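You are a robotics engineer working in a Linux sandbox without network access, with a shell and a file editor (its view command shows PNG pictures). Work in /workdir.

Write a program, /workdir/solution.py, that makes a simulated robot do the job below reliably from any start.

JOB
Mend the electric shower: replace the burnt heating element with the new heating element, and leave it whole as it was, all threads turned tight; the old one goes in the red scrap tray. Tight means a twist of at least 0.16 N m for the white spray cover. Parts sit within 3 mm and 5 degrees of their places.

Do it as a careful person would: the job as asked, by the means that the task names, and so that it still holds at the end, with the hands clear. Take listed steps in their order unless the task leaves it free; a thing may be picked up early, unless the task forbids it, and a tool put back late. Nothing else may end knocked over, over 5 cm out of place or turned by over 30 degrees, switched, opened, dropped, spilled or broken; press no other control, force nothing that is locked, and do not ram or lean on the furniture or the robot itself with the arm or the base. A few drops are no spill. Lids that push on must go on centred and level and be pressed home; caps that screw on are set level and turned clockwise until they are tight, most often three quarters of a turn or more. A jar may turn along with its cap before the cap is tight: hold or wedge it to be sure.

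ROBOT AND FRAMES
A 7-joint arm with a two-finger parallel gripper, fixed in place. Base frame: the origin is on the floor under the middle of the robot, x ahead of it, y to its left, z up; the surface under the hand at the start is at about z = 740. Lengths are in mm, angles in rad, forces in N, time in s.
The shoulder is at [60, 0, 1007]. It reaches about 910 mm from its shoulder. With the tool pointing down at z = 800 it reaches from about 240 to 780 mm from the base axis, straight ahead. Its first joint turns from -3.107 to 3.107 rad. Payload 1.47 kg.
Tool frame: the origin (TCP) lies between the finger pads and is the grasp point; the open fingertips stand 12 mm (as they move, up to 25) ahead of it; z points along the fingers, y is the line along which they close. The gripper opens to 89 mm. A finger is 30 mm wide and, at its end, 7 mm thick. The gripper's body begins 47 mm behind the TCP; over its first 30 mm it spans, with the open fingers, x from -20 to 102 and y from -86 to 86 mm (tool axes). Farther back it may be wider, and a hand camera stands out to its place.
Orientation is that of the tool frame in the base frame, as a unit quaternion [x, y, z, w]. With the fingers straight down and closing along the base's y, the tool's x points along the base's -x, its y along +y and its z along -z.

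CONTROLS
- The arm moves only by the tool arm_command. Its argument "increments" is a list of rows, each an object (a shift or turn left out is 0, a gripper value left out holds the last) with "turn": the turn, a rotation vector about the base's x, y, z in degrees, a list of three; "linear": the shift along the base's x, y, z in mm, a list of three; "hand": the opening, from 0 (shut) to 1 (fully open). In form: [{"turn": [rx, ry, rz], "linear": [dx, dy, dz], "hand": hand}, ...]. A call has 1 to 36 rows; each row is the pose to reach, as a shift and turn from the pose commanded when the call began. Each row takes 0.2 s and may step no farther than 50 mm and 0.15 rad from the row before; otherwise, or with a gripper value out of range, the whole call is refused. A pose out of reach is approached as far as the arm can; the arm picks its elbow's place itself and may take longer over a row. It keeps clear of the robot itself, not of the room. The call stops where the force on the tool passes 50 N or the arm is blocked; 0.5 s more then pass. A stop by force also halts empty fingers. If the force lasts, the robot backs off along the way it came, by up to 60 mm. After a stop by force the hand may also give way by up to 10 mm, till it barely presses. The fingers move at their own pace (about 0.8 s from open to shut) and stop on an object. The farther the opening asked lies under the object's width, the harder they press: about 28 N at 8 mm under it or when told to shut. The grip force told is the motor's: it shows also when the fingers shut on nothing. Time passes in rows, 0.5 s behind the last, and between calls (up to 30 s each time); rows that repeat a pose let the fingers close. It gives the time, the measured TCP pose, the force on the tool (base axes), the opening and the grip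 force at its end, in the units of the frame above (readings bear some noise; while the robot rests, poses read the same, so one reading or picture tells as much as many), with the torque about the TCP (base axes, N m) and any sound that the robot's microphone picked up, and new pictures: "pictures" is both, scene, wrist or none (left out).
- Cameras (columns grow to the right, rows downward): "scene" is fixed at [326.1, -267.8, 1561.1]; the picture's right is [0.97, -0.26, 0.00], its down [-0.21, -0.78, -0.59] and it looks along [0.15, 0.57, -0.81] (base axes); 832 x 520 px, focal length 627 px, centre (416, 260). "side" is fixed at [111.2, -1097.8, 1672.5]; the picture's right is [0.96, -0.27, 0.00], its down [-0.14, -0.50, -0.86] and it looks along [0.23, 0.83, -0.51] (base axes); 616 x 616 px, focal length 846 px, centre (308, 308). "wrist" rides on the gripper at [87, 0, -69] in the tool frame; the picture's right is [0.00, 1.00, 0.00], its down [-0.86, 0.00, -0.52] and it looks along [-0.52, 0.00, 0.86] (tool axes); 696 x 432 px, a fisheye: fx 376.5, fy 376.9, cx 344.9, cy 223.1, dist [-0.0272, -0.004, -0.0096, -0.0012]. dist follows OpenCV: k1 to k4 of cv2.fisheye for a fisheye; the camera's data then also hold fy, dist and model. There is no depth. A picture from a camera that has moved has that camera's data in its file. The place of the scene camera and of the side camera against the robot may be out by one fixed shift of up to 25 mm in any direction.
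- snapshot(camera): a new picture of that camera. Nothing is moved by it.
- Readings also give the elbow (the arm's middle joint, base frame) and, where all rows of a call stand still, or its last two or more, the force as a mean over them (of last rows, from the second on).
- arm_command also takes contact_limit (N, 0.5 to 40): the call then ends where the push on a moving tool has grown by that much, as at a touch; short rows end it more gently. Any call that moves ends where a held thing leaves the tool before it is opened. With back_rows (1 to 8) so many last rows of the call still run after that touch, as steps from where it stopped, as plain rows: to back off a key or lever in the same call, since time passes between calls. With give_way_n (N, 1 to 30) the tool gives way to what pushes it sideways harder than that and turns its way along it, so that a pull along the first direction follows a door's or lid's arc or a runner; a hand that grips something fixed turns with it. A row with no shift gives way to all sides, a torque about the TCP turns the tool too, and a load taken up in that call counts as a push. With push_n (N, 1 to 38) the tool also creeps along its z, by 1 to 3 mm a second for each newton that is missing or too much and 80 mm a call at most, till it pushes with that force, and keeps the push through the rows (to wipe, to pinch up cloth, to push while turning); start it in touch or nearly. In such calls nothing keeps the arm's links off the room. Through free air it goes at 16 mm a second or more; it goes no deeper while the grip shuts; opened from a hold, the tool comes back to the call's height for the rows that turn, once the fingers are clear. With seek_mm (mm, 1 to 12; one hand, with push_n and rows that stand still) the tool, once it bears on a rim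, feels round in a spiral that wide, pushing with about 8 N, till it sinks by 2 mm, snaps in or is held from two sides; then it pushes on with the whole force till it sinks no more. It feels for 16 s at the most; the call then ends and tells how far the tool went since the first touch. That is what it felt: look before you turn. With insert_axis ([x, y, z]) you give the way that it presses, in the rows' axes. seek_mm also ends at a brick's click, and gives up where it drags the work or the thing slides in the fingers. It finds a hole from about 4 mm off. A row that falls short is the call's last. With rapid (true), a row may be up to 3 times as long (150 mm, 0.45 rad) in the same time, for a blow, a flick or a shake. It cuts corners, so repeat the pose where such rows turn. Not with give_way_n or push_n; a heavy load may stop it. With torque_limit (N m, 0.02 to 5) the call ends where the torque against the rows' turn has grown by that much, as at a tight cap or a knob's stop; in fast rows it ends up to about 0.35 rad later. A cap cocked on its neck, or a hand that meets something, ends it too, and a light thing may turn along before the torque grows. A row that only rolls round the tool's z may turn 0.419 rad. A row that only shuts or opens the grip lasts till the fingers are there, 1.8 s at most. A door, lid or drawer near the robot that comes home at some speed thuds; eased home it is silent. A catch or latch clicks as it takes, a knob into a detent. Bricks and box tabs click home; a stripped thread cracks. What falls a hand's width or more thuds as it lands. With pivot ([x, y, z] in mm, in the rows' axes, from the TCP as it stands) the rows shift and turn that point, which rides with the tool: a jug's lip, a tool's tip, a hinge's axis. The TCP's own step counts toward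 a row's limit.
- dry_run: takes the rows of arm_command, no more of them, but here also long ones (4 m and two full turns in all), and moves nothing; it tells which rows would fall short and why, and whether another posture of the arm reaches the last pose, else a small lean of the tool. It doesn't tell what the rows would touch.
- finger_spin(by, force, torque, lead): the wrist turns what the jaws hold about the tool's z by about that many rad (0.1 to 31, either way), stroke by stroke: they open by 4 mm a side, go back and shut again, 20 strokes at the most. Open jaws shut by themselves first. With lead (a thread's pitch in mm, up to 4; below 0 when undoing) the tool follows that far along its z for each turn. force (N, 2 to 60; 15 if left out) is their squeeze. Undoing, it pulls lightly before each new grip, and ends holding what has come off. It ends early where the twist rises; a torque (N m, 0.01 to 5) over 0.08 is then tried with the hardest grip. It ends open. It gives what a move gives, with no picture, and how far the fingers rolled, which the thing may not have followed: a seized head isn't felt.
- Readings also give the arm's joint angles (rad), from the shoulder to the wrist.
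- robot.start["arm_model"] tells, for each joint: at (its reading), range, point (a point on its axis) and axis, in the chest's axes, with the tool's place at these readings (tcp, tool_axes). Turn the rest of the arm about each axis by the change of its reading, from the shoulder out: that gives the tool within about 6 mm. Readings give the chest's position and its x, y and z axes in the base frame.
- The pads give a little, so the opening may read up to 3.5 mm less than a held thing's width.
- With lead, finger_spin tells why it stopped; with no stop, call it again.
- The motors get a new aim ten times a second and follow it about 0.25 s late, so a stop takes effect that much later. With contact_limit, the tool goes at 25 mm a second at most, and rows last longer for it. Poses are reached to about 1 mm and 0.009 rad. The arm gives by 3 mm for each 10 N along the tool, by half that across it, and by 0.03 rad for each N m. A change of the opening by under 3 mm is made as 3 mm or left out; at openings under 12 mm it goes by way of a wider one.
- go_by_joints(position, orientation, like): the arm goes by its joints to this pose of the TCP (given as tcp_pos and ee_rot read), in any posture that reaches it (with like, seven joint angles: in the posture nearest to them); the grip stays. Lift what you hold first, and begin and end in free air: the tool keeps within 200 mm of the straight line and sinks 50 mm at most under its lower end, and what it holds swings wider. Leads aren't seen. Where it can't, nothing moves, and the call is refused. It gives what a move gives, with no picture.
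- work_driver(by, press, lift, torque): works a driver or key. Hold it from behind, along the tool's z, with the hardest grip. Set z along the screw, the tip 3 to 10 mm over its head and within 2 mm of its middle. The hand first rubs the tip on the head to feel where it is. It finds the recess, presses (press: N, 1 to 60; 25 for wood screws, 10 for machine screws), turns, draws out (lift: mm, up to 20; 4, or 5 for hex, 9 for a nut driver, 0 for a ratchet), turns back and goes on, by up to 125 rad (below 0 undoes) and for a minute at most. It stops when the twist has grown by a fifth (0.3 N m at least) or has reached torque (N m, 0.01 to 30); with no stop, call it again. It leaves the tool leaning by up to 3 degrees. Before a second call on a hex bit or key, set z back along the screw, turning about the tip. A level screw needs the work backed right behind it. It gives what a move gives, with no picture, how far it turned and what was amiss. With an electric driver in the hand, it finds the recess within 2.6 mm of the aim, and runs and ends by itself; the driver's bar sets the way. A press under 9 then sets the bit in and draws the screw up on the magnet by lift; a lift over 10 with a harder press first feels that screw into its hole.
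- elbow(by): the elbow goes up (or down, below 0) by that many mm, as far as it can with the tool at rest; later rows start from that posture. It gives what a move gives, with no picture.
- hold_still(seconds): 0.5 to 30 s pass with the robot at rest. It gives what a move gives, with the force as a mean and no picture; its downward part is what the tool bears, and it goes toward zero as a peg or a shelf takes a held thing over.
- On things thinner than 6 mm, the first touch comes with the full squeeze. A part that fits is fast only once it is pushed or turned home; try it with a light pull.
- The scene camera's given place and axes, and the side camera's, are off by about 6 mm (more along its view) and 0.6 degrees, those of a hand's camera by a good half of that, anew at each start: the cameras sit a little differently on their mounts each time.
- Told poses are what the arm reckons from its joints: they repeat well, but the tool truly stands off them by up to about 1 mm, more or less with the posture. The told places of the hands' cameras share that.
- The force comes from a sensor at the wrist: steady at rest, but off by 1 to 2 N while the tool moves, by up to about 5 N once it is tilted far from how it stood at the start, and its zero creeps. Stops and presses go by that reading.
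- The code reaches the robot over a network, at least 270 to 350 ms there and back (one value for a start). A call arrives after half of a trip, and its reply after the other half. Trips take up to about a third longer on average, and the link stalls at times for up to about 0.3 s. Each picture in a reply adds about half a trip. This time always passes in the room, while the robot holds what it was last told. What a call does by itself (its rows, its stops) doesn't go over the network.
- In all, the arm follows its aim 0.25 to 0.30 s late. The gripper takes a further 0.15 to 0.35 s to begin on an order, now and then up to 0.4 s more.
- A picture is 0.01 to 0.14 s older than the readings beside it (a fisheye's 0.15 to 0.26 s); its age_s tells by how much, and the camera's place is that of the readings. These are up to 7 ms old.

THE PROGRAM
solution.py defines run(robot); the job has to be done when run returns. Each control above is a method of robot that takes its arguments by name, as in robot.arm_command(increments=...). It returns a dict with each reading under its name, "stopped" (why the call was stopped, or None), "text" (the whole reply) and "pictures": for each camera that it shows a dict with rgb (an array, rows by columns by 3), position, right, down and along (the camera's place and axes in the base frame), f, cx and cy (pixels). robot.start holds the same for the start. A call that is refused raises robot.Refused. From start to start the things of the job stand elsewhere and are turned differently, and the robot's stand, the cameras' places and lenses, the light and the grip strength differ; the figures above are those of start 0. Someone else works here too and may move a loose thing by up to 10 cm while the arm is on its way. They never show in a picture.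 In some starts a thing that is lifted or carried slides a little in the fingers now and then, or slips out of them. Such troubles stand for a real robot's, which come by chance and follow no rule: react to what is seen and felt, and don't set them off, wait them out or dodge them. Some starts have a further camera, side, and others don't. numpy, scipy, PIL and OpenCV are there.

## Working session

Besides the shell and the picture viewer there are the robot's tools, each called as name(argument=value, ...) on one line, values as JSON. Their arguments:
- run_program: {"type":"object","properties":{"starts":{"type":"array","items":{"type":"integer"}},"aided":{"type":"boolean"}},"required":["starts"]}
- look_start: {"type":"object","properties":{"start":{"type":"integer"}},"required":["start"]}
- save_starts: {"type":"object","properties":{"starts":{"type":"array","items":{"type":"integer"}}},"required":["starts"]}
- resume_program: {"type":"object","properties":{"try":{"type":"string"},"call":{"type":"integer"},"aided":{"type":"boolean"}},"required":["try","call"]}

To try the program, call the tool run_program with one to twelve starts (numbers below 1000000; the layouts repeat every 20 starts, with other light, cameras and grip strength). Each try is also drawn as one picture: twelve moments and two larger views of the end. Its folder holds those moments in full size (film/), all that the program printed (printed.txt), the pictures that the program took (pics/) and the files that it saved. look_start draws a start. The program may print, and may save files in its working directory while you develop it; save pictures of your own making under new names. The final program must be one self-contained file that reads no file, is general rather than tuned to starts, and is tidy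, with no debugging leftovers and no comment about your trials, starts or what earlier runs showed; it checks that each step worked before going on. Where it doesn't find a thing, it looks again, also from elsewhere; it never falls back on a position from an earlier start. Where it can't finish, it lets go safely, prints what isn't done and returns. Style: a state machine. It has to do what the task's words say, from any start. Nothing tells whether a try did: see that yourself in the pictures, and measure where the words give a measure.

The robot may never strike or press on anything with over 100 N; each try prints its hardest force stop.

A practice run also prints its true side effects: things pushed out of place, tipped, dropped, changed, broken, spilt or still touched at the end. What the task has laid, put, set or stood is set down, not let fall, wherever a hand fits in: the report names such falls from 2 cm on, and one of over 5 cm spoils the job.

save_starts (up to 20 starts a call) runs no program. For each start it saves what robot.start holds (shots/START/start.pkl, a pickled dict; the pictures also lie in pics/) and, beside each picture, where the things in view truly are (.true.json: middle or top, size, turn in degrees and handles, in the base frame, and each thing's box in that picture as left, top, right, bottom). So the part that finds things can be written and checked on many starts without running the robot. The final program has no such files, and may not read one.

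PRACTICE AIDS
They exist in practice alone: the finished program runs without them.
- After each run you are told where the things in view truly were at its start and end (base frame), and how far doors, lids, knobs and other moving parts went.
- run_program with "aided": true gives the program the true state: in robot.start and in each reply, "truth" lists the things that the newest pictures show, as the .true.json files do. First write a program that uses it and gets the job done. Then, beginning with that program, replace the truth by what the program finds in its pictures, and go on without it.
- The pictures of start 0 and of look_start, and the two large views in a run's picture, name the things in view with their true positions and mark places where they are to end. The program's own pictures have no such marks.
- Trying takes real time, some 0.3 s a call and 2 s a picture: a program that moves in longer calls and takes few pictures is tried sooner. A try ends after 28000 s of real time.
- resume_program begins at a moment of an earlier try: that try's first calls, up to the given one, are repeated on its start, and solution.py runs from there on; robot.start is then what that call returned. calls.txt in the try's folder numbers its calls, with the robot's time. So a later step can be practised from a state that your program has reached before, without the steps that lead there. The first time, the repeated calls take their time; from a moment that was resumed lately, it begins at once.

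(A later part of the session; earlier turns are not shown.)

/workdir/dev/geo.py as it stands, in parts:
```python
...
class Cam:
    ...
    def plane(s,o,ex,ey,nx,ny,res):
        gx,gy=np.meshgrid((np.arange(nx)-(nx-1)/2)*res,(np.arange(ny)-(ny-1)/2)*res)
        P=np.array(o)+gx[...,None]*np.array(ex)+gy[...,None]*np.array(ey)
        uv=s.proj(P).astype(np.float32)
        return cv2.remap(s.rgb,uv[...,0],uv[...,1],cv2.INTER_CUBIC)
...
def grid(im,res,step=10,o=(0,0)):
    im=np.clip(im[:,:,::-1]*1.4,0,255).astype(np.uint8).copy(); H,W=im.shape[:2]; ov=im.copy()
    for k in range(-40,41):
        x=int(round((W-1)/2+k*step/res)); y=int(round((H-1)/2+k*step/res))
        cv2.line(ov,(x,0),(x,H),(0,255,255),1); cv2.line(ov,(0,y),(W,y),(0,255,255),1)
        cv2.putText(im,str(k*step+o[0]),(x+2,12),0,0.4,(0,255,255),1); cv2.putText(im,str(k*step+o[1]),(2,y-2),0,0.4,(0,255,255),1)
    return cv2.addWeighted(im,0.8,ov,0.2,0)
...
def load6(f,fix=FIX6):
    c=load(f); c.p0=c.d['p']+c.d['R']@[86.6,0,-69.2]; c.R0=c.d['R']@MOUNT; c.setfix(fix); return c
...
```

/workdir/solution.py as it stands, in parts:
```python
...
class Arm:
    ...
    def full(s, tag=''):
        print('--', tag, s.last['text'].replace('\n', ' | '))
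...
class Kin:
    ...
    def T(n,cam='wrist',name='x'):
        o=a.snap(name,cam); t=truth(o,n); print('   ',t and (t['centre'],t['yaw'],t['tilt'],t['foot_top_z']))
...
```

View /workdir/tmp/a.png

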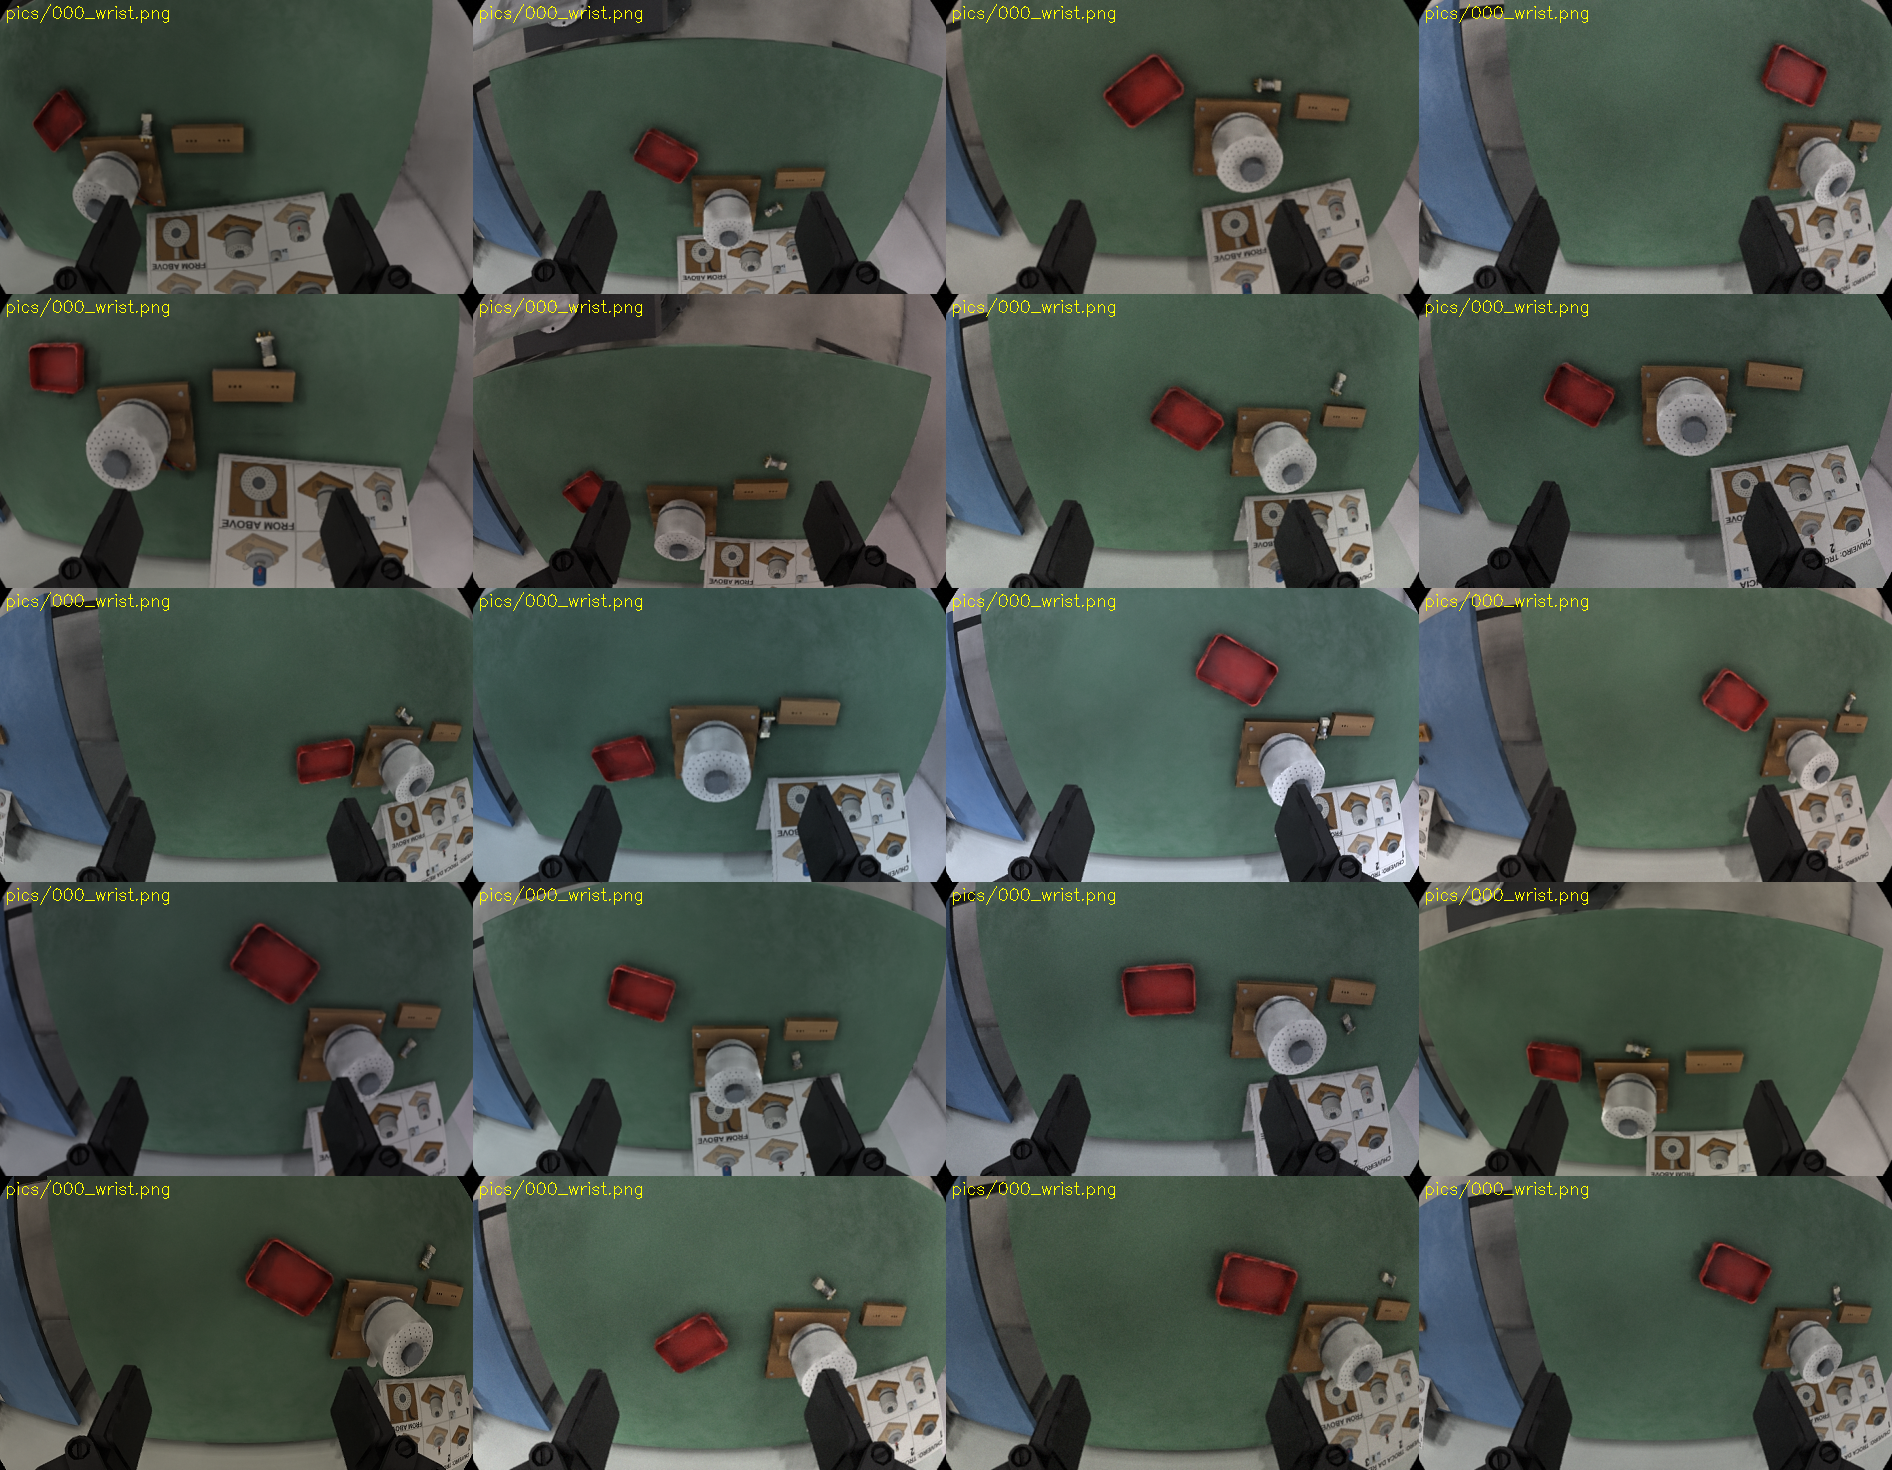

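```bash
cd /workdir/dev; cat > t5.py <<'E'
from geo import *
ims=[]
for f in ['../runs/009_start6/f0.pkl','../runs/009_start6/f2.pkl','../runs/011_start6/p0.pkl','../runs/011_start6/p4.pkl']:
    c=load6(f); p,R=c.d['p'],c.d['R']; print(c.d['opening'])
    im=c.plane(p+R@[15,0,-15],R@[0,1,0],R@[0,0,-1],900,500,0.2)
    ims.append(grid(np.clip(im*1.6,0,255).astype(np.uint8),0.2,10,(0,15)))
cv2.imwrite('../tmp/a.png',np.vstack([np.hstack(ims[:2]),np.hstack(ims[2:])]))
E
python3 t5.py; ls ../runs/018_start6/film | head -20
```

```text
88.8
30.0
35.6
20.5
00_437s.png
01_437s.png
02_461s.png
03_461s.png
04_488s.png
05_488s.png
06_538s.png
07_538s.png
08_566s.png
09_566s.png
10_581s.png
11_581s.png
```

View /workdir/tmp/a.png

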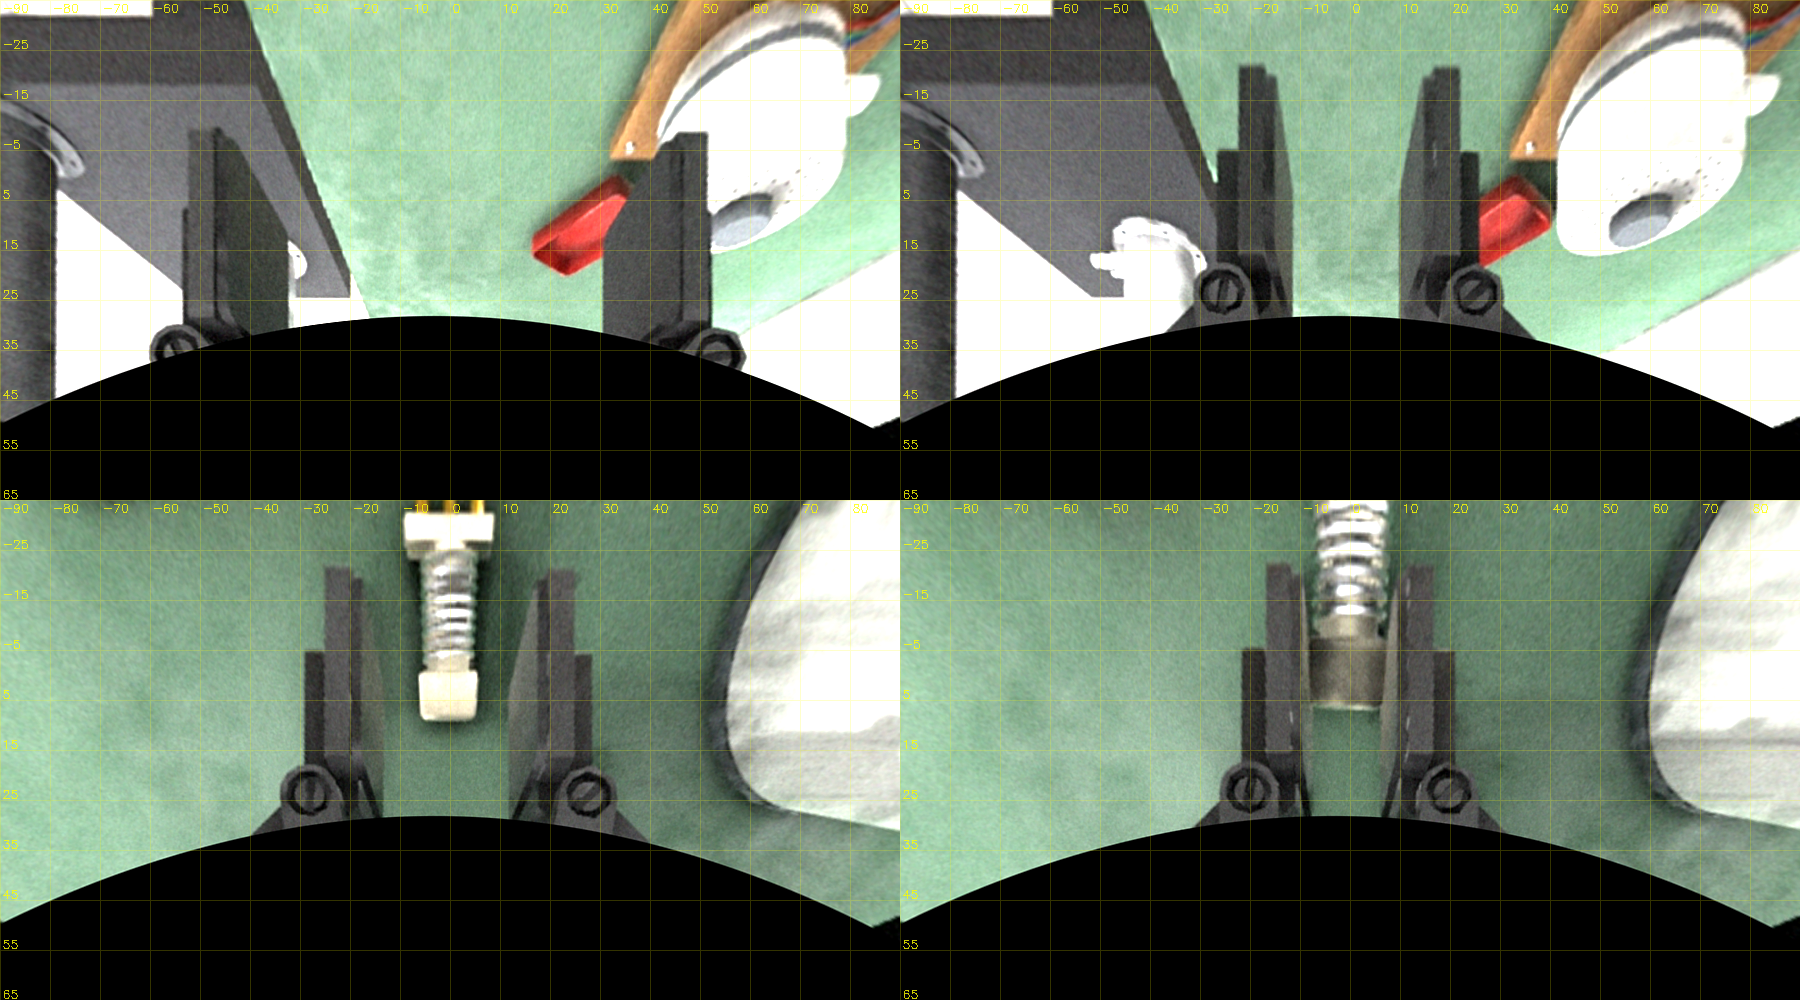

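```bash
mkdir -p /workdir/dev/src; cd /workdir/dev; cat > src/10_base.py <<'E'
"""Mends the electric shower: cover off, cup off, burnt element into the scrap tray,
new element in, cup on, cover screwed tight.  Everything is found with the wrist camera.

Lengths are in mm and forces in N; headings and tilts are in degrees.
"""
import itertools
from functools import cached_property

import cv2
import numpy as np
from scipy import ndimage
from scipy.optimize import least_squares
from scipy.spatial.transform import Rotation

X, Y, UP = np.eye(3)


class Trouble(Exception):
    """A step did not work out."""


class Slipped(Trouble):
    """The thing that was held has left the fingers."""


# ---------------------------------------------------------------- geometry

def rotation(vector):
    """Rotation matrix of a rotation vector in rad."""
    return cv2.Rodrigues(np.asarray(vector, float))[0]


def rotation_vector(matrix):
    return Rotation.from_matrix(matrix).as_rotvec()


def turn(axis, degrees):
    return rotation(np.asarray(axis) * np.radians(degrees))


def direction(heading):
    return turn(UP, heading) @ X


def heading_of(vector):
    return float(np.degrees(np.arctan2(vector[1], vector[0])))


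def wrap(degrees):
    return (degrees + 180.0) % 360.0 - 180.0


def level_distance(a, b):
    return float(np.hypot(a[0] - b[0], a[1] - b[1]))


def tilt_of(axis):
    """Angle between a unit vector and the vertical."""
    return float(np.degrees(np.arccos(np.clip(axis[2], -1, 1))))


class Pose:
    """A place p and axes R.  `pose @ other` chains two poses, `pose @ points` carries points."""

    def __init__(self, p, R=np.eye(3)):
        self.p, self.R = np.array(p, float), np.array(R, float)

    def __matmul__(self, other):
        if isinstance(other, Pose):
            return Pose(self.p + self.R @ other.p, self.R @ other.R)
        return np.asarray(other, float) @ self.R.T + self.p

    def inverse(self):
        return Pose(-self.R.T @ self.p, self.R.T)

    def shifted(self, shift):
        return Pose(self.p + shift, self.R)

    def at_height(self, z):
        return Pose([self.p[0], self.p[1], z], self.R)

    def nudged(self, step):
        """Shifted by step[:3] and turned about its origin by the rotation vector step[3:]."""
        return Pose(self.p + step[:3], rotation(step[3:6]) @ self.R)

    def step_to(self, other):
        return np.r_[other.p - self.p, rotation_vector(other.R @ self.R.T)]


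def hand_axes(heading, pitch=0.0, lean=0.0):
    """Tool axes with the camera on the side `heading` and the fingers down, then pitched
    towards that side and leant across it."""
    return turn(UP, heading) @ turn(X, lean) @ turn(Y, -pitch) @ np.diag([1.0, -1.0, -1.0])


def hand_with(point_in_hand, place, axes):
    """The tool pose with these axes that brings a point of the tool frame to a place."""
    return Pose(np.asarray(place) - axes @ np.asarray(point_in_hand), axes)


def box_corners(low, high):
    return np.array(list(itertools.product(*zip(low, high))), float)


def circle(radius, z, count=36):
    angle = np.arange(count) * 2 * np.pi / count
    return np.c_[radius * np.cos(angle), radius * np.sin(angle), np.full(count, float(z))]

E
cat > src/20_arm.py <<'E'

# ---------------------------------------------------------------- the arm

OPEN = 89.0
FINGER_HALF_WIDTH = 15.0


def fingertip(opening):
    """How far the fingertips stand ahead of the TCP at an opening."""
    return float(np.interp(opening, [0, 22, 40, 60, OPEN], [22.0, 22.5, 21.7, 18.7, 9.6]))


class Kinematics:
    """Forward and inverse kinematics from the arm model that the robot tells."""

    def __init__(self, start):
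        model = start["arm_model"]
        chest = Pose(start["chest position"], np.array(start["chest axes"]).T)
        self.zero = np.array(model["at"])
        self.points = chest @ model["point"]
        self.axes = np.array(model["axis"]) @ chest.R.T
        self.axes /= np.linalg.norm(self.axes, axis=1, keepdims=True)
        self.tool = chest @ Pose(model["tcp"], np.array(model["tool_axes"]).T)
        self.shoulder = self.points[1]
        self.low, self.high = np.array(model["range"]).T + [[0.15], [-0.15]]
        self.low[[3, 5]] = 0.7, -0.7        # the elbow stays bent, the hand off the forearm
        self.high[[3, 5]] = 2.75, 2.4

    def bearing(self, place):
        """Heading from the shoulder to a place."""
        return heading_of(np.asarray(place) - self.shoulder)

    def forward(self, q):
        """The tool's pose, and a point and the axis of each joint."""
        R, shift, points, axes = np.eye(3), np.zeros(3), [], []
        for point, axis, angle in zip(self.points, self.axes, q - self.zero):
            points.append(R @ point + shift)
            axes.append(R @ axis)
            R = R @ rotation(axis * angle)
            shift = points[-1] - R @ point
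        return Pose(shift, R) @ self.tool, np.array(points), np.array(axes)

    def solve(self, goal, seed):
        """Joint angles near the seed, with its swing of the elbow, that reach a pose; or None."""
        q, free = np.array(seed, float), [0, 1, 3, 4, 5, 6]
        for _ in range(40):
            tool, points, axes = self.forward(q)
            error = tool.step_to(goal) / [300, 300, 300, 1, 1, 1]
            if np.linalg.norm(error) < 1e-3:
                return q
            jacobian = np.c_[np.cross(axes, tool.p - points) / 300, axes].T[:, free]
            step = jacobian.T @ np.linalg.solve(jacobian @ jacobian.T + 1e-3 * np.eye(6), error)
            q[free] += step * min(1.0, 0.4 / np.abs(step).max())
        return None

    def allowed(self, q):
        return q is not None and bool(np.all((q > self.low) & (q < self.high)))

    def follow(self, q, goal):
        """Joint angles at the end of the straight way from a posture to a pose; or None."""
        start = self.forward(q)[0]
        step = start.step_to(goal)
        count = int(max(np.linalg.norm(step[:3]) / 60, np.linalg.norm(step[3:]) / 0.3)) + 1
        for index in range(1, count + 1):
            q = self.solve(start.nudged(step * index / count), q)
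            if not self.allowed(q):
                return None
        return q

    def posture(self, goal, *then):
        """An elbow-up posture for a pose, from which the further poses lie straight on; or None."""
        if np.linalg.norm(goal @ [0, 0, -247] - self.shoulder) > 722:
            return None
        bearing = self.bearing(goal.p)
        roll = np.radians(wrap(bearing - heading_of(np.cross(goal.R[:, 1], -UP))))
        for twist in (0.0, -1.2, 1.2):
            q = self.solve(goal, [np.radians(bearing), 0.4, 0, 1.7, twist, 1.0, roll - twist])
            if q is None:
                continue
            q[[4, 6]] = np.radians(wrap(np.degrees(q[[4, 6]])))
            reached = q if self.allowed(q) else None
            for pose in then:
                reached = None if reached is None else self.follow(reached, pose)
            if reached is not None:
                return q
        return None


class Arm:
    """The robot's controls in terms of absolute poses."""

    def __init__(self, robot):
        self.robot = robot
        self.kinematics = Kinematics(robot.start)
        self.holding = False
        self.read(robot.start)
        self.aim = self.pose

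    def read(self, reply):
        self.reply = reply
        self.pose = Pose(reply["tcp_pos"], Rotation.from_quat(reply["ee_rot"]).as_matrix())
        self.joints = np.array(reply["joint angles"], float)
        self.opening = float(reply["opening"])
        self.force = np.array(reply.get("mean force", reply["force"]), float)

    def check_hold(self):
        if self.holding and self.opening < 6:
            self.holding = False
            raise Slipped("the fingers are empty")

    def move(self, goal, opening=None, pace=40.0, rest=0, **limits):
        """Goes straight to a pose.  With a contact or torque limit, tells whether that ended it."""
        while True:
            step = self.aim.step_to(goal)
            count = int(max(np.linalg.norm(step[:3]) / pace, np.linalg.norm(step[3:]) / 0.14)) + 1
            sent = min(count, 30)
            parts = [index / count for index in range(1, sent + 1)] + [sent / count] * rest
            rows = [{"linear": (step[:3] * part).tolist(), "turn": np.degrees(step[3:] * part).tolist()}
                    for part in parts]
            if opening is not None:
                rows[0]["hand"] = opening / OPEN
            self.read(self.robot.arm_command(increments=rows, **limits))
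            self.aim = self.aim.nudged(step * sent / count)
            stopped, short = self.reply["stopped"] or "", "out of reach" in self.reply["text"]
            if stopped or short:
                self.aim = self.pose
            self.check_hold()
            if limits and "asked" in stopped:
                return True
            if stopped or short:
                raise Trouble("a move fell short: " + (stopped or "out of reach"))
            if sent == count:
                return False

    def shift(self, shift, **options):
        return self.move(self.aim.shifted(shift), **options)

    def lower(self, goal, limit=8.0):
        """Goes straight to a pose near things, where nothing should be met."""
        start = self.aim
        if self.move(goal, pace=5.0, contact_limit=limit):
            self.move(start)
            raise Trouble("something is in the way")

    def settle(self, goal, within=0.4):
        """Goes to a pose in free air and works off the error that the readings show."""
        self.move(goal, rest=1)
        for _ in range(4):
            error = goal.p - self.pose.p
            if np.linalg.norm(error) <= within:
                break
            self.shift(0.7 * error, rest=1)

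    def grip(self, opening):
        self.holding = False
        self.move(self.aim, opening=opening, rest=2)

    def bear(self, force, seconds=1.0, **options):
        """Pushes along the tool with a force."""
        self.read(self.robot.arm_command(increments=[{}] * round(seconds / 0.2), push_n=force, **options))
        self.aim = self.pose
        self.check_hold()

    def spin(self, **options):
        self.holding = False
        self.read(self.robot.finger_spin(**options))
        self.aim = self.pose
        return self.reply["text"]

    def swing(self, goal, posture):
        """Goes to a pose through free air by the joints, in that posture if it can."""
        where = {"position": goal.p.tolist(), "orientation": Rotation.from_matrix(goal.R).as_quat().tolist()}
        for options in ({"like": posture.tolist()}, {}):
            try:
                self.read(self.robot.go_by_joints(**where, **options))
            except self.robot.Refused:
                continue
            arrived = np.linalg.norm(self.pose.p - goal.p) < 5
            self.aim = goal if arrived else self.pose
            self.check_hold()
            if not arrived:
                raise Trouble("a move by the joints fell short")
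            return
        self.move(goal)

E
cat > src/30_camera.py <<'E'

# ---------------------------------------------------------------- the wrist camera

class Camera:
    """The wrist camera: its place on the tool and the tint of the table in its pictures."""

    def __init__(self, arm):
        self.arm = arm
        picture = arm.robot.start["pictures"]["wrist"]
        axes = np.array([picture["right"], picture["down"], picture["along"]]).T
        self.mount = arm.pose.inverse() @ Pose(picture["position"], Rotation.from_matrix(axes).as_matrix())

    def look(self):
        picture = self.arm.robot.snapshot(camera="wrist")["pictures"]["wrist"]
        return View(picture, self.arm.pose, self.arm.opening, self)

    def aimed(self, target, distance, heading, pitch):
        """The tool pose in which the camera looks at a target from a distance."""
        return hand_with(self.mount @ [0, 0, distance], target, hand_axes(heading, pitch))


class View:
    """One fisheye picture with the pose of the tool that took it."""

    def __init__(self, picture, hand, opening, camera):
        self.rgb, self.hand, self.opening, self.camera = picture["rgb"], hand, opening, camera
        self.focal = np.array([picture["f"], picture["fy"]])
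        self.centre = np.array([picture["cx"], picture["cy"]])
        self.bend = np.r_[np.asarray(picture["dist"])[::-1], 1.0]

    @property
    def eye(self):
        return self.hand @ self.camera.mount

    def project(self, points):
        local = self.eye.inverse() @ points
        radius = np.linalg.norm(local[..., :2], axis=-1) + 1e-9
        angle = np.minimum(np.arctan2(radius, local[..., 2]), 1.3)
        return local[..., :2] * (angle * np.polyval(self.bend, angle ** 2) / radius)[..., None] * self.focal + self.centre

    def ray(self, pixels):
        flat = (np.asarray(pixels, float) - self.centre) / self.focal
        bent = np.linalg.norm(flat, axis=-1) + 1e-9
        angle = bent
        for _ in range(12):
            angle = bent / np.polyval(self.bend, angle ** 2)
        return np.concatenate([flat * (np.sin(angle) / bent)[..., None], np.cos(angle)[..., None]], -1) @ self.eye.R.T

    def hit(self, pixels, z):
        """Where the rays of pixels meet the level plane at height z."""
        rays, origin = self.ray(pixels), self.eye.p
        return origin + rays * ((z - origin[2]) / np.minimum(rays[..., 2], -1e-3))[..., None]

E
cat > debug.py <<'E'

# ======== development hooks
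import pickle
np.set_printoptions(precision=2, suppress=True, linewidth=170)
_N = [0]
TRUTH = {}
def _look(self):
    import sys
    reply = self.arm.robot.snapshot(camera="wrist")
    picture = reply["pictures"]["wrist"]
    for t in reply.get("truth") or []:
        if 'centre' in t: TRUTH[t['name']] = t
    names, f = [], sys._getframe(1)
    while f and len(names) < 4 and f.f_code.co_name != 'run':
        if not f.f_code.co_name.startswith('<'): names.append(f.f_code.co_name)
        f = f.f_back
    tag = globals().get('TAG') or (names[-1] if names else 'v')
    pickle.dump(dict(pic=picture, p=self.arm.pose.p, R=self.arm.pose.R, opening=self.arm.opening, truth=reply.get('truth'),
                     mount=(self.mount.p, self.mount.R), q=self.arm.joints, t=self.arm.reply['t']), open('%03d_%s.pkl' % (_N[0], tag), 'wb'))
    _N[0] += 1
    return View(picture, self.arm.pose, self.arm.opening, self)
Camera.look = _look
E
cat > g1.py <<'E'
def run(robot):
    global TAG
    arm=Arm(robot); cam=Camera(arm); K=arm.kinematics
    def go(goal,tag):
        global TAG
        q=K.posture(goal)
        if q is None: print('no posture',tag,goal.p); return
        e=K.follow(arm.joints,goal)
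        if e is not None and np.abs(e-q).max()<0.6: arm.move(goal,rest=1); how='rows'
        else: arm.swing(goal,q); how='joints'
        print(tag,how,arm.reply['t'],goal.p,q,arm.joints); TAG=tag; cam.look()
    for b in (-32,8,45):
        go(cam.aimed(K.shoulder*[1,1,0]+direction(b)*520+[0,0,740],500,b,31),'sweep')
    c=np.array(TRUTH['white spray cover']['centre'][:2]+[880.]); b=K.bearing(c)
    go(cam.aimed(c,270,b,31),'mid')
    for h,pitch,d in ((0,25,170),(0,0,150),(100,0,150),(-100,0,150),(-150,-5,160),(150,-5,160),(0,45,160)):
        g=cam.aimed(c,d,b+h,pitch); go(g,'cal')
    arm.move(arm.aim.at_height(1060))
    for off in ([-130,170],[-130,-170],[-20,150]):
        t=np.r_[c[:2]+off,740]; go(cam.aimed(t,400,K.bearing(t),31),'map')
    e=np.array(TRUTH['new heating element']['centre']); b=K.bearing(e)
    go(cam.aimed(e,270,b,33),'el'); go(cam.aimed(e,260,b,55),'el')
E
cat > build.sh <<'E'
#!/bin/bash
# build.sh final | dev | <experiment files...>
cd /workdir/dev
if [ "$1" = final ]; then cat src/*.py > ../solution.py
elif [ "$1" = dev ]; then cat src/*.py debug.py debug2.py > ../solution.py
else cat src/*.py debug.py "$@" > ../solution.py; fi
python3 -m py_compile ../solution.py && wc -l ../solution.py; rm -rf ../__pycache__
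E
chmod +x build.sh; ./build.sh g1.py
```

```text
390 ../solution.py
```

run_program(starts=[4,3], aided=true)

```text
start 4: the program ran to its end; ended at 58 s after 29 calls; force stops 0; side effects: none; picture: runs/019_start4/film.png
truly, at the start (base frame, mm): new heating element middle [449.0, -140.0, 749.0], turned 102.0 degrees; white spray cover middle [570.0, -350.0, 850.0], turned -90.0 degrees; red scrap tray top [448.0, -526.0, 744.0], turned -101.0 degrees; element board middle [510.0, -160.0, 749.0], turned -90.0 degrees; leaflet middle [763.0, -21.0, 873.0], turned -96.0 degrees
truly, at the end (base frame, mm): new heating element middle [449.0, -140.0, 749.0], turned 102.0 degrees; white spray cover middle [570.0, -350.0, 850.0], turned -90.0 degrees; red scrap tray top [448.0, -526.0, 744.0], turned -101.0 degrees; element board middle [510.0, -160.0, 749.0], turned -90.0 degrees; leaflet middle [763.0, -21.0, 873.0], turned -96.0 degrees
sweep rows 4.7 [ 468.98 -254.66 1135.5 ] [-0.56 -0.38  0.    2.15 -0.    0.83  0.  ] [-0.18 -0.41 -0.3   2.15 -0.2   0.85  0.15]
sweep rows 8.0 [ 536.99   67.81 1135.5 ] [ 0.14 -0.38  0.    2.15 -0.    0.83  0.  ] [ 0.17 -0.38 -0.02  2.15 -0.02  0.84  0.02]
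sweep rows 11.0 [ 400.14  341.21 1135.5 ] [ 0.79 -0.38  0.    2.15 -0.    0.83  0.  ] [ 0.51 -0.4   0.23  2.15  0.14  0.85 -0.1 ]
mid rows 16.1 [ 538.49 -327.6  1045.5 ] [-0.6  -0.02  0.    2.05 -0.    0.57  0.  ] [-0.2  -0.02 -0.4   2.05 -0.01  0.56  0.01]
cal rows 18.1 [ 544.12 -331.53  949.2 ] [-0.6   0.15  0.    2.08 -0.    0.48  0.  ] [-0.22  0.16 -0.39  2.08  0.13  0.48 -0.09]
cal rows 20.4 [ 562.17 -343.92  939.03] [-0.6   0.5   0.    1.45  0.    1.19  0.  ] [-0.33  0.52 -0.36  1.45  0.19  1.21 -0.11]
cal rows 24.4 [ 565.38 -358.77  939.03] [-0.62  0.54  0.    1.38  0.    1.22 -1.76] [-0.57  0.55 -0.07  1.38  0.04  1.23 -1.78]
cal joints 29.8 [ 577.35 -343.34  939.03] [-0.59  0.54  0.    1.38  0.    1.22  1.76] [-0.56  0.55 -0.04  1.37  0.02  1.22  1.75]
cal rows 32.7 [ 568.78 -350.49  947.74] [-0.62  0.46  0.    1.5   0.05  1.11  2.58] [-0.47  0.47 -0.19  1.5   0.15  1.11  2.52]
cal joints 39.8 [ 568.97 -349.19  947.74] [-0.59  0.46  0.    1.5  -0.05  1.11 -2.58] [-0.62  0.46  0.04  1.51 -0.07  1.1  -2.57]
cal joints 44.9 [ 528.17 -320.58  924.45] [-0.6   0.13  0.    2.44  0.01 -0.21 -0.01] [-0.7   0.13  0.12  2.44  0.11 -0.21 -0.1 ]
map rows 51.1 [ 405.6  -162.92 1035.5 ] [-0.44 -0.73  0.    2.68 -0.    0.66  0.  ] [-0.44 -0.73  0.    2.67  0.    0.66  0.01]
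map rows 54.5 [ 417.91 -488.57 1035.5 ] [-0.94  0.07  0.    1.97 -0.    0.56  0.  ] [-0.66  0.07 -0.29  1.97  0.05  0.56 -0.04]
map rows 57.7 [ 514.71 -184.83 1035.5 ] [-0.39 -0.31  0.    2.38 -0.    0.54  0.  ] [-0.37 -0.31 -0.01  2.38 -0.01  0.53  0.01]
no posture el [ 407.43 -124.36  913.05]
no posture el [ 356.46 -106.02  875.32]

start 3: the program ran to its end; ended at 59 s after 33 calls; force stops 0; side effects: none; picture: runs/019_start3/film.png
truly, at the start (base frame, mm): new heating element middle [578.0, 621.0, 749.0], turned 125.0 degrees; white spray cover middle [570.0, 400.0, 850.0], turned -90.0 degrees; red scrap tray top [397.0, 313.0, 744.0], turned -105.0 degrees
truly, at the end (base frame, mm): new heating element middle [578.0, 621.0, 749.0], turned 125.0 degrees; white spray cover middle [570.0, 400.0, 850.0], turned -90.0 degrees; red scrap tray top [397.0, 313.0, 744.0], turned -105.0 degrees; element board middle [510.0, 590.0, 749.0], turned -90.0 degrees; red scrap tray middle [397.0, 313.0, 754.0], turned -105.0 degrees; leaflet middle [829.0, 517.0, 873.0], turned -85.0 degrees
sweep joints 3.7 [ 470.13 -256.27 1136.17] [-0.56 -0.38  0.    2.14  0.    0.84  0.  ] [-0.53 -0.38 -0.02  2.14 -0.01  0.84  0.01]
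sweep rows 7.2 [ 538.82   67.14 1136.17] [ 0.14 -0.38  0.    2.14  0.    0.84  0.  ] [-0.14 -0.39  0.23  2.14  0.14  0.84 -0.11]
sweep rows 10.5 [ 401.91  341.61 1136.17] [ 0.79 -0.38  0.    2.14  0.    0.84  0.  ] [ 0.2  -0.44  0.48  2.13  0.32  0.87 -0.24]
mid rows 13.2 [ 540.78  376.8  1046.17] [ 0.67  0.08  0.    1.93  0.    0.59 -0.  ] [ 0.08  0.1   0.6   1.93 -0.1   0.59  0.07]
cal joints 15.5 [546.24 380.93 949.73] [ 0.67  0.24  0.    1.95  0.    0.51 -0.  ] [ 0.63  0.24  0.03  1.96 -0.    0.51  0.  ]
cal rows 17.9 [563.54 394.48 938.96] [ 0.67  0.62  0.    1.25  0.    1.27 -0.  ] [ 0.64  0.62  0.03  1.25 -0.02  1.27  0.01]
cal rows 22.1 [576.56 394.6  938.96] [ 0.65  0.67  0.    1.17  0.    1.3  -1.76] [ 0.44  0.69  0.34  1.17 -0.22  1.31 -1.65]
cal joints 27.6 [565.69 407.32 938.96] [0.68 0.67 0.   1.18 0.   1.3  1.76] [ 0.7   0.67 -0.04  1.18  0.02  1.3   1.75]
cal rows 30.6 [568.72 397.73 947.55] [0.65 0.57 0.   1.33 0.05 1.17 2.58] [ 0.77  0.58 -0.17  1.32  0.15  1.18  2.53]
cal joints 37.9 [567.39 399.97 947.55] [ 0.68  0.57  0.    1.33 -0.05  1.17 -2.58] [ 0.64  0.57  0.06  1.33 -0.09  1.17 -2.57]
cal joints 42.4 [530.81 368.81 925.4 ] [ 0.66  0.2   0.    2.33 -0.   -0.18  0.  ] [ 0.62  0.21  0.07  2.33  0.14 -0.18 -0.13]
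map rows 47.1 [ 419.55  539.23 1036.17] [ 0.98  0.21  0.    1.79  0.    0.6  -0.  ] [ 0.97  0.21  0.02  1.8  -0.01  0.59  0.01]
map rows 50.5 [ 408.43  210.81 1036.17] [ 0.54 -0.63  0.    2.61  0.    0.62 -0.  ] [ 0.71 -0.64 -0.15  2.62 -0.17  0.62  0.12]
map rows 54.1 [ 525.46  522.38 1036.17] [ 0.84  0.39  0.    1.55  0.    0.67 -0.  ] [ 0.89  0.39 -0.05  1.55  0.03  0.66 -0.02]
el rows 56.5 [550.57 587.78 913.76] [ 0.88  0.73  0.    1.39  0.    0.45 -0.  ] [ 0.89  0.73 -0.02  1.38  0.03  0.45 -0.02]
el rows 58.8 [515.66 545.87 876.48] [ 0.88  0.65  0.    1.94 -0.   -0.41  0.  ] [ 0.85  0.65  0.03  1.94  0.03 -0.4  -0.04]
```

```bash
cd /workdir/dev; sed -i "s/print(tag,how,arm.reply\['t'\],goal.p,q,arm.joints); //; s/print('no posture',tag,goal.p); //" g1.py; ./build.sh g1.py
```

```text
390 ../solution.py
```

run_program(starts=[0,1,2,5,7,8,9,10,12,13,15,16], aided=true)

```text
start 0: the program ran to its end; ended at 52 s after 27 calls; force stops 0; side effects: none; picture: runs/020_start0/film.png
truly, at the start (base frame, mm): new heating element middle [483.0, 226.0, 754.0], turned -98.0 degrees; white spray cover middle [570.0, 150.0, 850.0], turned -90.0 degrees; red scrap tray top [458.0, 16.0, 744.0], turned -60.0 degrees; element board middle [510.0, 340.0, 749.0], turned -90.0 degrees
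truly, at the end (base frame, mm): new heating element middle [483.0, 226.0, 754.0], turned -98.0 degrees; white spray cover middle [570.0, 150.0, 850.0], turned -90.0 degrees; red scrap tray top [458.0, 16.0, 744.0], turned -60.0 degrees; element board middle [510.0, 340.0, 749.0], turned -90.0 degrees; leaflet middle [778.0, 399.0, 873.0], turned -81.0 degrees; red scrap tray middle [458.0, 16.0, 754.0], turned -60.0 degrees

start 1: the program ran to its end; ended at 59 s after 33 calls; force stops 0; side effects: shower cover is still touched; picture: runs/020_start1/film.png
truly, at the start (base frame, mm): new heating element middle [618.0, 488.0, 749.0], turned 41.0 degrees; white spray cover middle [570.0, 350.0, 850.0], turned -90.0 degrees; red scrap tray top [441.0, 206.0, 744.0], turned -123.0 degrees
truly, at the end (base frame, mm): new heating element middle [618.0, 488.0, 749.0], turned 41.0 degrees; white spray cover middle [570.0, 350.0, 850.0], turned -57.0 degrees; red scrap tray top [441.0, 206.0, 744.0], turned -123.0 degrees; element board middle [510.0, 540.0, 749.0], turned -90.0 degrees; leaflet middle [813.0, 429.0, 873.0], turned -85.0 degrees; red scrap tray middle [441.0, 206.0, 754.0], turned -123.0 degrees

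start 2: the program ran to its end; ended at 56 s after 31 calls; force stops 0; side effects: none; picture: runs/020_start2/film.png
truly, at the start (base frame, mm): new heating element middle [470.0, 303.0, 749.0], turned -178.0 degrees; white spray cover middle [570.0, 250.0, 850.0], turned -90.0 degrees; red scrap tray top [484.0, 68.0, 744.0], turned -55.0 degrees; red scrap tray middle [484.0, 68.0, 754.0], turned -55.0 degrees
truly, at the end (base frame, mm): new heating element middle [470.0, 303.0, 749.0], turned -178.0 degrees; white spray cover middle [570.0, 250.0, 850.0], turned -90.0 degrees; red scrap tray top [484.0, 68.0, 744.0], turned -55.0 degrees; element board middle [510.0, 440.0, 749.0], turned -90.0 degrees; red scrap tray middle [484.0, 68.0, 754.0], turned -55.0 degrees; leaflet middle [843.0, 413.0, 873.0], turned -79.0 degrees

start 5: the program ran to its end; ended at 55 s after 31 calls; force stops 0; side effects: none; picture: runs/020_start5/film.png
truly, at the start (base frame, mm): new heating element middle [432.0, 463.0, 749.0], turned 164.0 degrees; white spray cover middle [570.0, 250.0, 850.0], turned -90.0 degrees; red scrap tray top [531.0, -6.0, 744.0], turned -58.0 degrees
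truly, at the end (base frame, mm): new heating element middle [432.0, 463.0, 749.0], turned 164.0 degrees; white spray cover middle [570.0, 250.0, 850.0], turned -90.0 degrees; red scrap tray top [531.0, -6.0, 744.0], turned -58.0 degrees; element board middle [510.0, 440.0, 749.0], turned -90.0 degrees; leaflet middle [818.0, 508.0, 873.0], turned -97.0 degrees

start 7: the program crashed; ended at 58 s after 32 calls; force stops 1, the hardest at 55 N; side effects: none; picture: runs/020_start7/film.png
truly, at the start (base frame, mm): new heating element middle [618.0, 399.0, 749.0], turned 88.0 degrees; white spray cover middle [570.0, 300.0, 850.0], turned -90.0 degrees; red scrap tray top [559.0, 86.0, 744.0], turned -123.0 degrees; red scrap tray middle [559.0, 86.0, 754.0], turned -123.0 degrees
truly, at the end (base frame, mm): new heating element middle [618.0, 399.0, 749.0], turned 88.0 degrees; white spray cover middle [570.0, 300.0, 850.0], turned -90.0 degrees; red scrap tray top [559.0, 86.0, 744.0], turned -123.0 degrees; element board middle [510.0, 490.0, 749.0], turned -90.0 degrees; red scrap tray middle [559.0, 86.0, 754.0], turned -123.0 degrees; leaflet middle [809.0, 599.0, 873.0], turned -81.0 degrees
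Traceback (most recent call last):
  File "solution.py", line 390, in run
    go(cam.aimed(e,270,b,33),'el'); go(cam.aimed(e,260,b,55),'el')
                                    ~~^^^^^^^^^^^^^^^^^^^^^^^^^^^^
  File "solution.py", line 377, in go
    if e is not None and np.abs(e-q).max()<0.6: arm.move(goal,rest=1); how='rows'
                                                ~~~~~~~~^^^^^^^^^^^^^
  File "solution.py", line 239, in move
    raise Trouble("a move fell short: " + (stopped or "out of reach"))
<run_path>.Trouble: a move fell short: stopped in row 4: the force on the tool passed its limit at 55 N (the readings are from after the stop); the commanded pose is now the measured one

start 8: the program ran to its end; ended at 56 s after 31 calls; force stops 0; side effects: none; picture: runs/020_start8/film.png
truly, at the start (base frame, mm): new heating element middle [472.0, 357.0, 749.0], turned 151.0 degrees; white spray cover middle [570.0, 350.0, 850.0], turned -90.0 degrees; red scrap tray top [593.0, 170.0, 744.0], turned -79.0 degrees
truly, at the end (base frame, mm): new heating element middle [472.0, 357.0, 749.0], turned 151.0 degrees; white spray cover middle [570.0, 350.0, 850.0], turned -90.0 degrees; red scrap tray top [593.0, 170.0, 744.0], turned -79.0 degrees; element board middle [510.0, 540.0, 749.0], turned -90.0 degrees; red scrap tray middle [593.0, 170.0, 754.0], turned -79.0 degrees

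start 9: the program ran to its end; ended at 54 s after 29 calls; force stops 0; side effects: none; picture: runs/020_start9/film.png
truly, at the start (base frame, mm): new heating element middle [541.0, 152.0, 749.0], turned 85.0 degrees; white spray cover middle [570.0, 50.0, 850.0], turned -90.0 degrees; red scrap tray top [626.0, -150.0, 744.0], turned -75.0 degrees; element board middle [510.0, 240.0, 749.0], turned -90.0 degrees
truly, at the end (base frame, mm): new heating element middle [541.0, 152.0, 749.0], turned 85.0 degrees; white spray cover middle [570.0, 50.0, 850.0], turned -90.0 degrees; red scrap tray top [626.0, -150.0, 744.0], turned -75.0 degrees; element board middle [510.0, 240.0, 749.0], turned -90.0 degrees; red scrap tray middle [626.0, -150.0, 754.0], turned -75.0 degrees; leaflet middle [785.0, 385.0, 873.0], turned -91.0 degrees

start 10: the program ran to its end; ended at 58 s after 31 calls; force stops 0; side effects: none; picture: runs/020_start10/film.png
truly, at the start (base frame, mm): new heating element middle [525.0, 455.0, 749.0], turned -87.0 degrees; white spray cover middle [570.0, 350.0, 850.0], turned -90.0 degrees; red scrap tray top [402.0, 239.0, 744.0], turned -116.0 degrees; red scrap tray middle [402.0, 239.0, 754.0], turned -116.0 degrees
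truly, at the end (base frame, mm): new heating element middle [525.0, 455.0, 749.0], turned -87.0 degrees; white spray cover middle [570.0, 350.0, 850.0], turned -90.0 degrees; red scrap tray top [402.0, 239.0, 744.0], turned -116.0 degrees; element board middle [510.0, 540.0, 749.0], turned -90.0 degrees; red scrap tray middle [402.0, 239.0, 754.0], turned -116.0 degrees; leaflet middle [806.0, 634.0, 873.0], turned -89.0 degrees

start 12: the program ran to its end; ended at 58 s after 33 calls; force stops 0; side effects: none; picture: runs/020_start12/film.png
truly, at the start (base frame, mm): new heating element middle [599.0, 438.0, 749.0], turned -119.0 degrees; white spray cover middle [570.0, 250.0, 850.0], turned -90.0 degrees; red scrap tray top [417.0, 95.0, 744.0], turned -122.0 degrees; red scrap tray middle [417.0, 95.0, 754.0], turned -122.0 degrees
truly, at the end (base frame, mm): new heating element middle [599.0, 438.0, 749.0], turned -119.0 degrees; white spray cover middle [570.0, 250.0, 850.0], turned -90.0 degrees; red scrap tray top [417.0, 95.0, 744.0], turned -122.0 degrees; element board middle [510.0, 440.0, 749.0], turned -90.0 degrees; leaflet middle [849.0, 430.0, 873.0], turned -82.0 degrees; red scrap tray middle [417.0, 95.0, 754.0], turned -122.0 degrees

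start 13: the program ran to its end; ended at 62 s after 33 calls; force stops 0; side effects: shower cover is still touched; picture: runs/020_start13/film.png
truly, at the start (base frame, mm): new heating element middle [604.0, 521.0, 749.0], turned -71.0 degrees; white spray cover middle [570.0, 350.0, 850.0], turned -90.0 degrees; red scrap tray top [419.0, 161.0, 744.0], turned -111.0 degrees
truly, at the end (base frame, mm): new heating element middle [604.0, 521.0, 749.0], turned -71.0 degrees; white spray cover middle [570.0, 350.0, 850.0], turned -90.0 degrees; red scrap tray top [419.0, 161.0, 744.0], turned -111.0 degrees; element board middle [510.0, 540.0, 749.0], turned -90.0 degrees; leaflet middle [779.0, 471.0, 873.0], turned -82.0 degrees; red scrap tray middle [419.0, 161.0, 754.0], turned -111.0 degrees

start 15: the program ran to its end; ended at 58 s after 31 calls; force stops 0; side effects: none; picture: runs/020_start15/film.png
truly, at the start (base frame, mm): new heating element middle [473.0, 317.0, 749.0], turned -19.0 degrees; white spray cover middle [570.0, 300.0, 850.0], turned -90.0 degrees; red scrap tray top [509.0, 115.0, 744.0], turned -99.0 degrees
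truly, at the end (base frame, mm): new heating element middle [473.0, 317.0, 749.0], turned -19.0 degrees; white spray cover middle [570.0, 300.0, 850.0], turned -90.0 degrees; red scrap tray top [509.0, 115.0, 744.0], turned -99.0 degrees; red scrap tray middle [509.0, 115.0, 754.0], turned -99.0 degrees; element board middle [510.0, 490.0, 749.0], turned -90.0 degrees

start 16: the program ran to its end; ended at 57 s after 31 calls; force stops 0; side effects: none; picture: runs/020_start16/film.png
truly, at the start (base frame, mm): new heating element middle [437.0, 349.0, 749.0], turned -108.0 degrees; white spray cover middle [570.0, 250.0, 850.0], turned -90.0 degrees; red scrap tray top [505.0, 56.0, 744.0], turned -119.0 degrees; red scrap tray middle [505.0, 56.0, 754.0], turned -119.0 degrees
truly, at the end (base frame, mm): new heating element middle [437.0, 349.0, 749.0], turned -108.0 degrees; white spray cover middle [570.0, 250.0, 850.0], turned -90.0 degrees; red scrap tray top [505.0, 56.0, 744.0], turned -119.0 degrees; element board middle [510.0, 440.0, 749.0], turned -90.0 degrees; red scrap tray middle [505.0, 56.0, 754.0], turned -119.0 degrees
```

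```bash
cd /workdir/dev; python3 mont.py ../runs/020_start13/*.pkl -c 4 -s 0.68 -g 1.0
```

```text
(no output)
```

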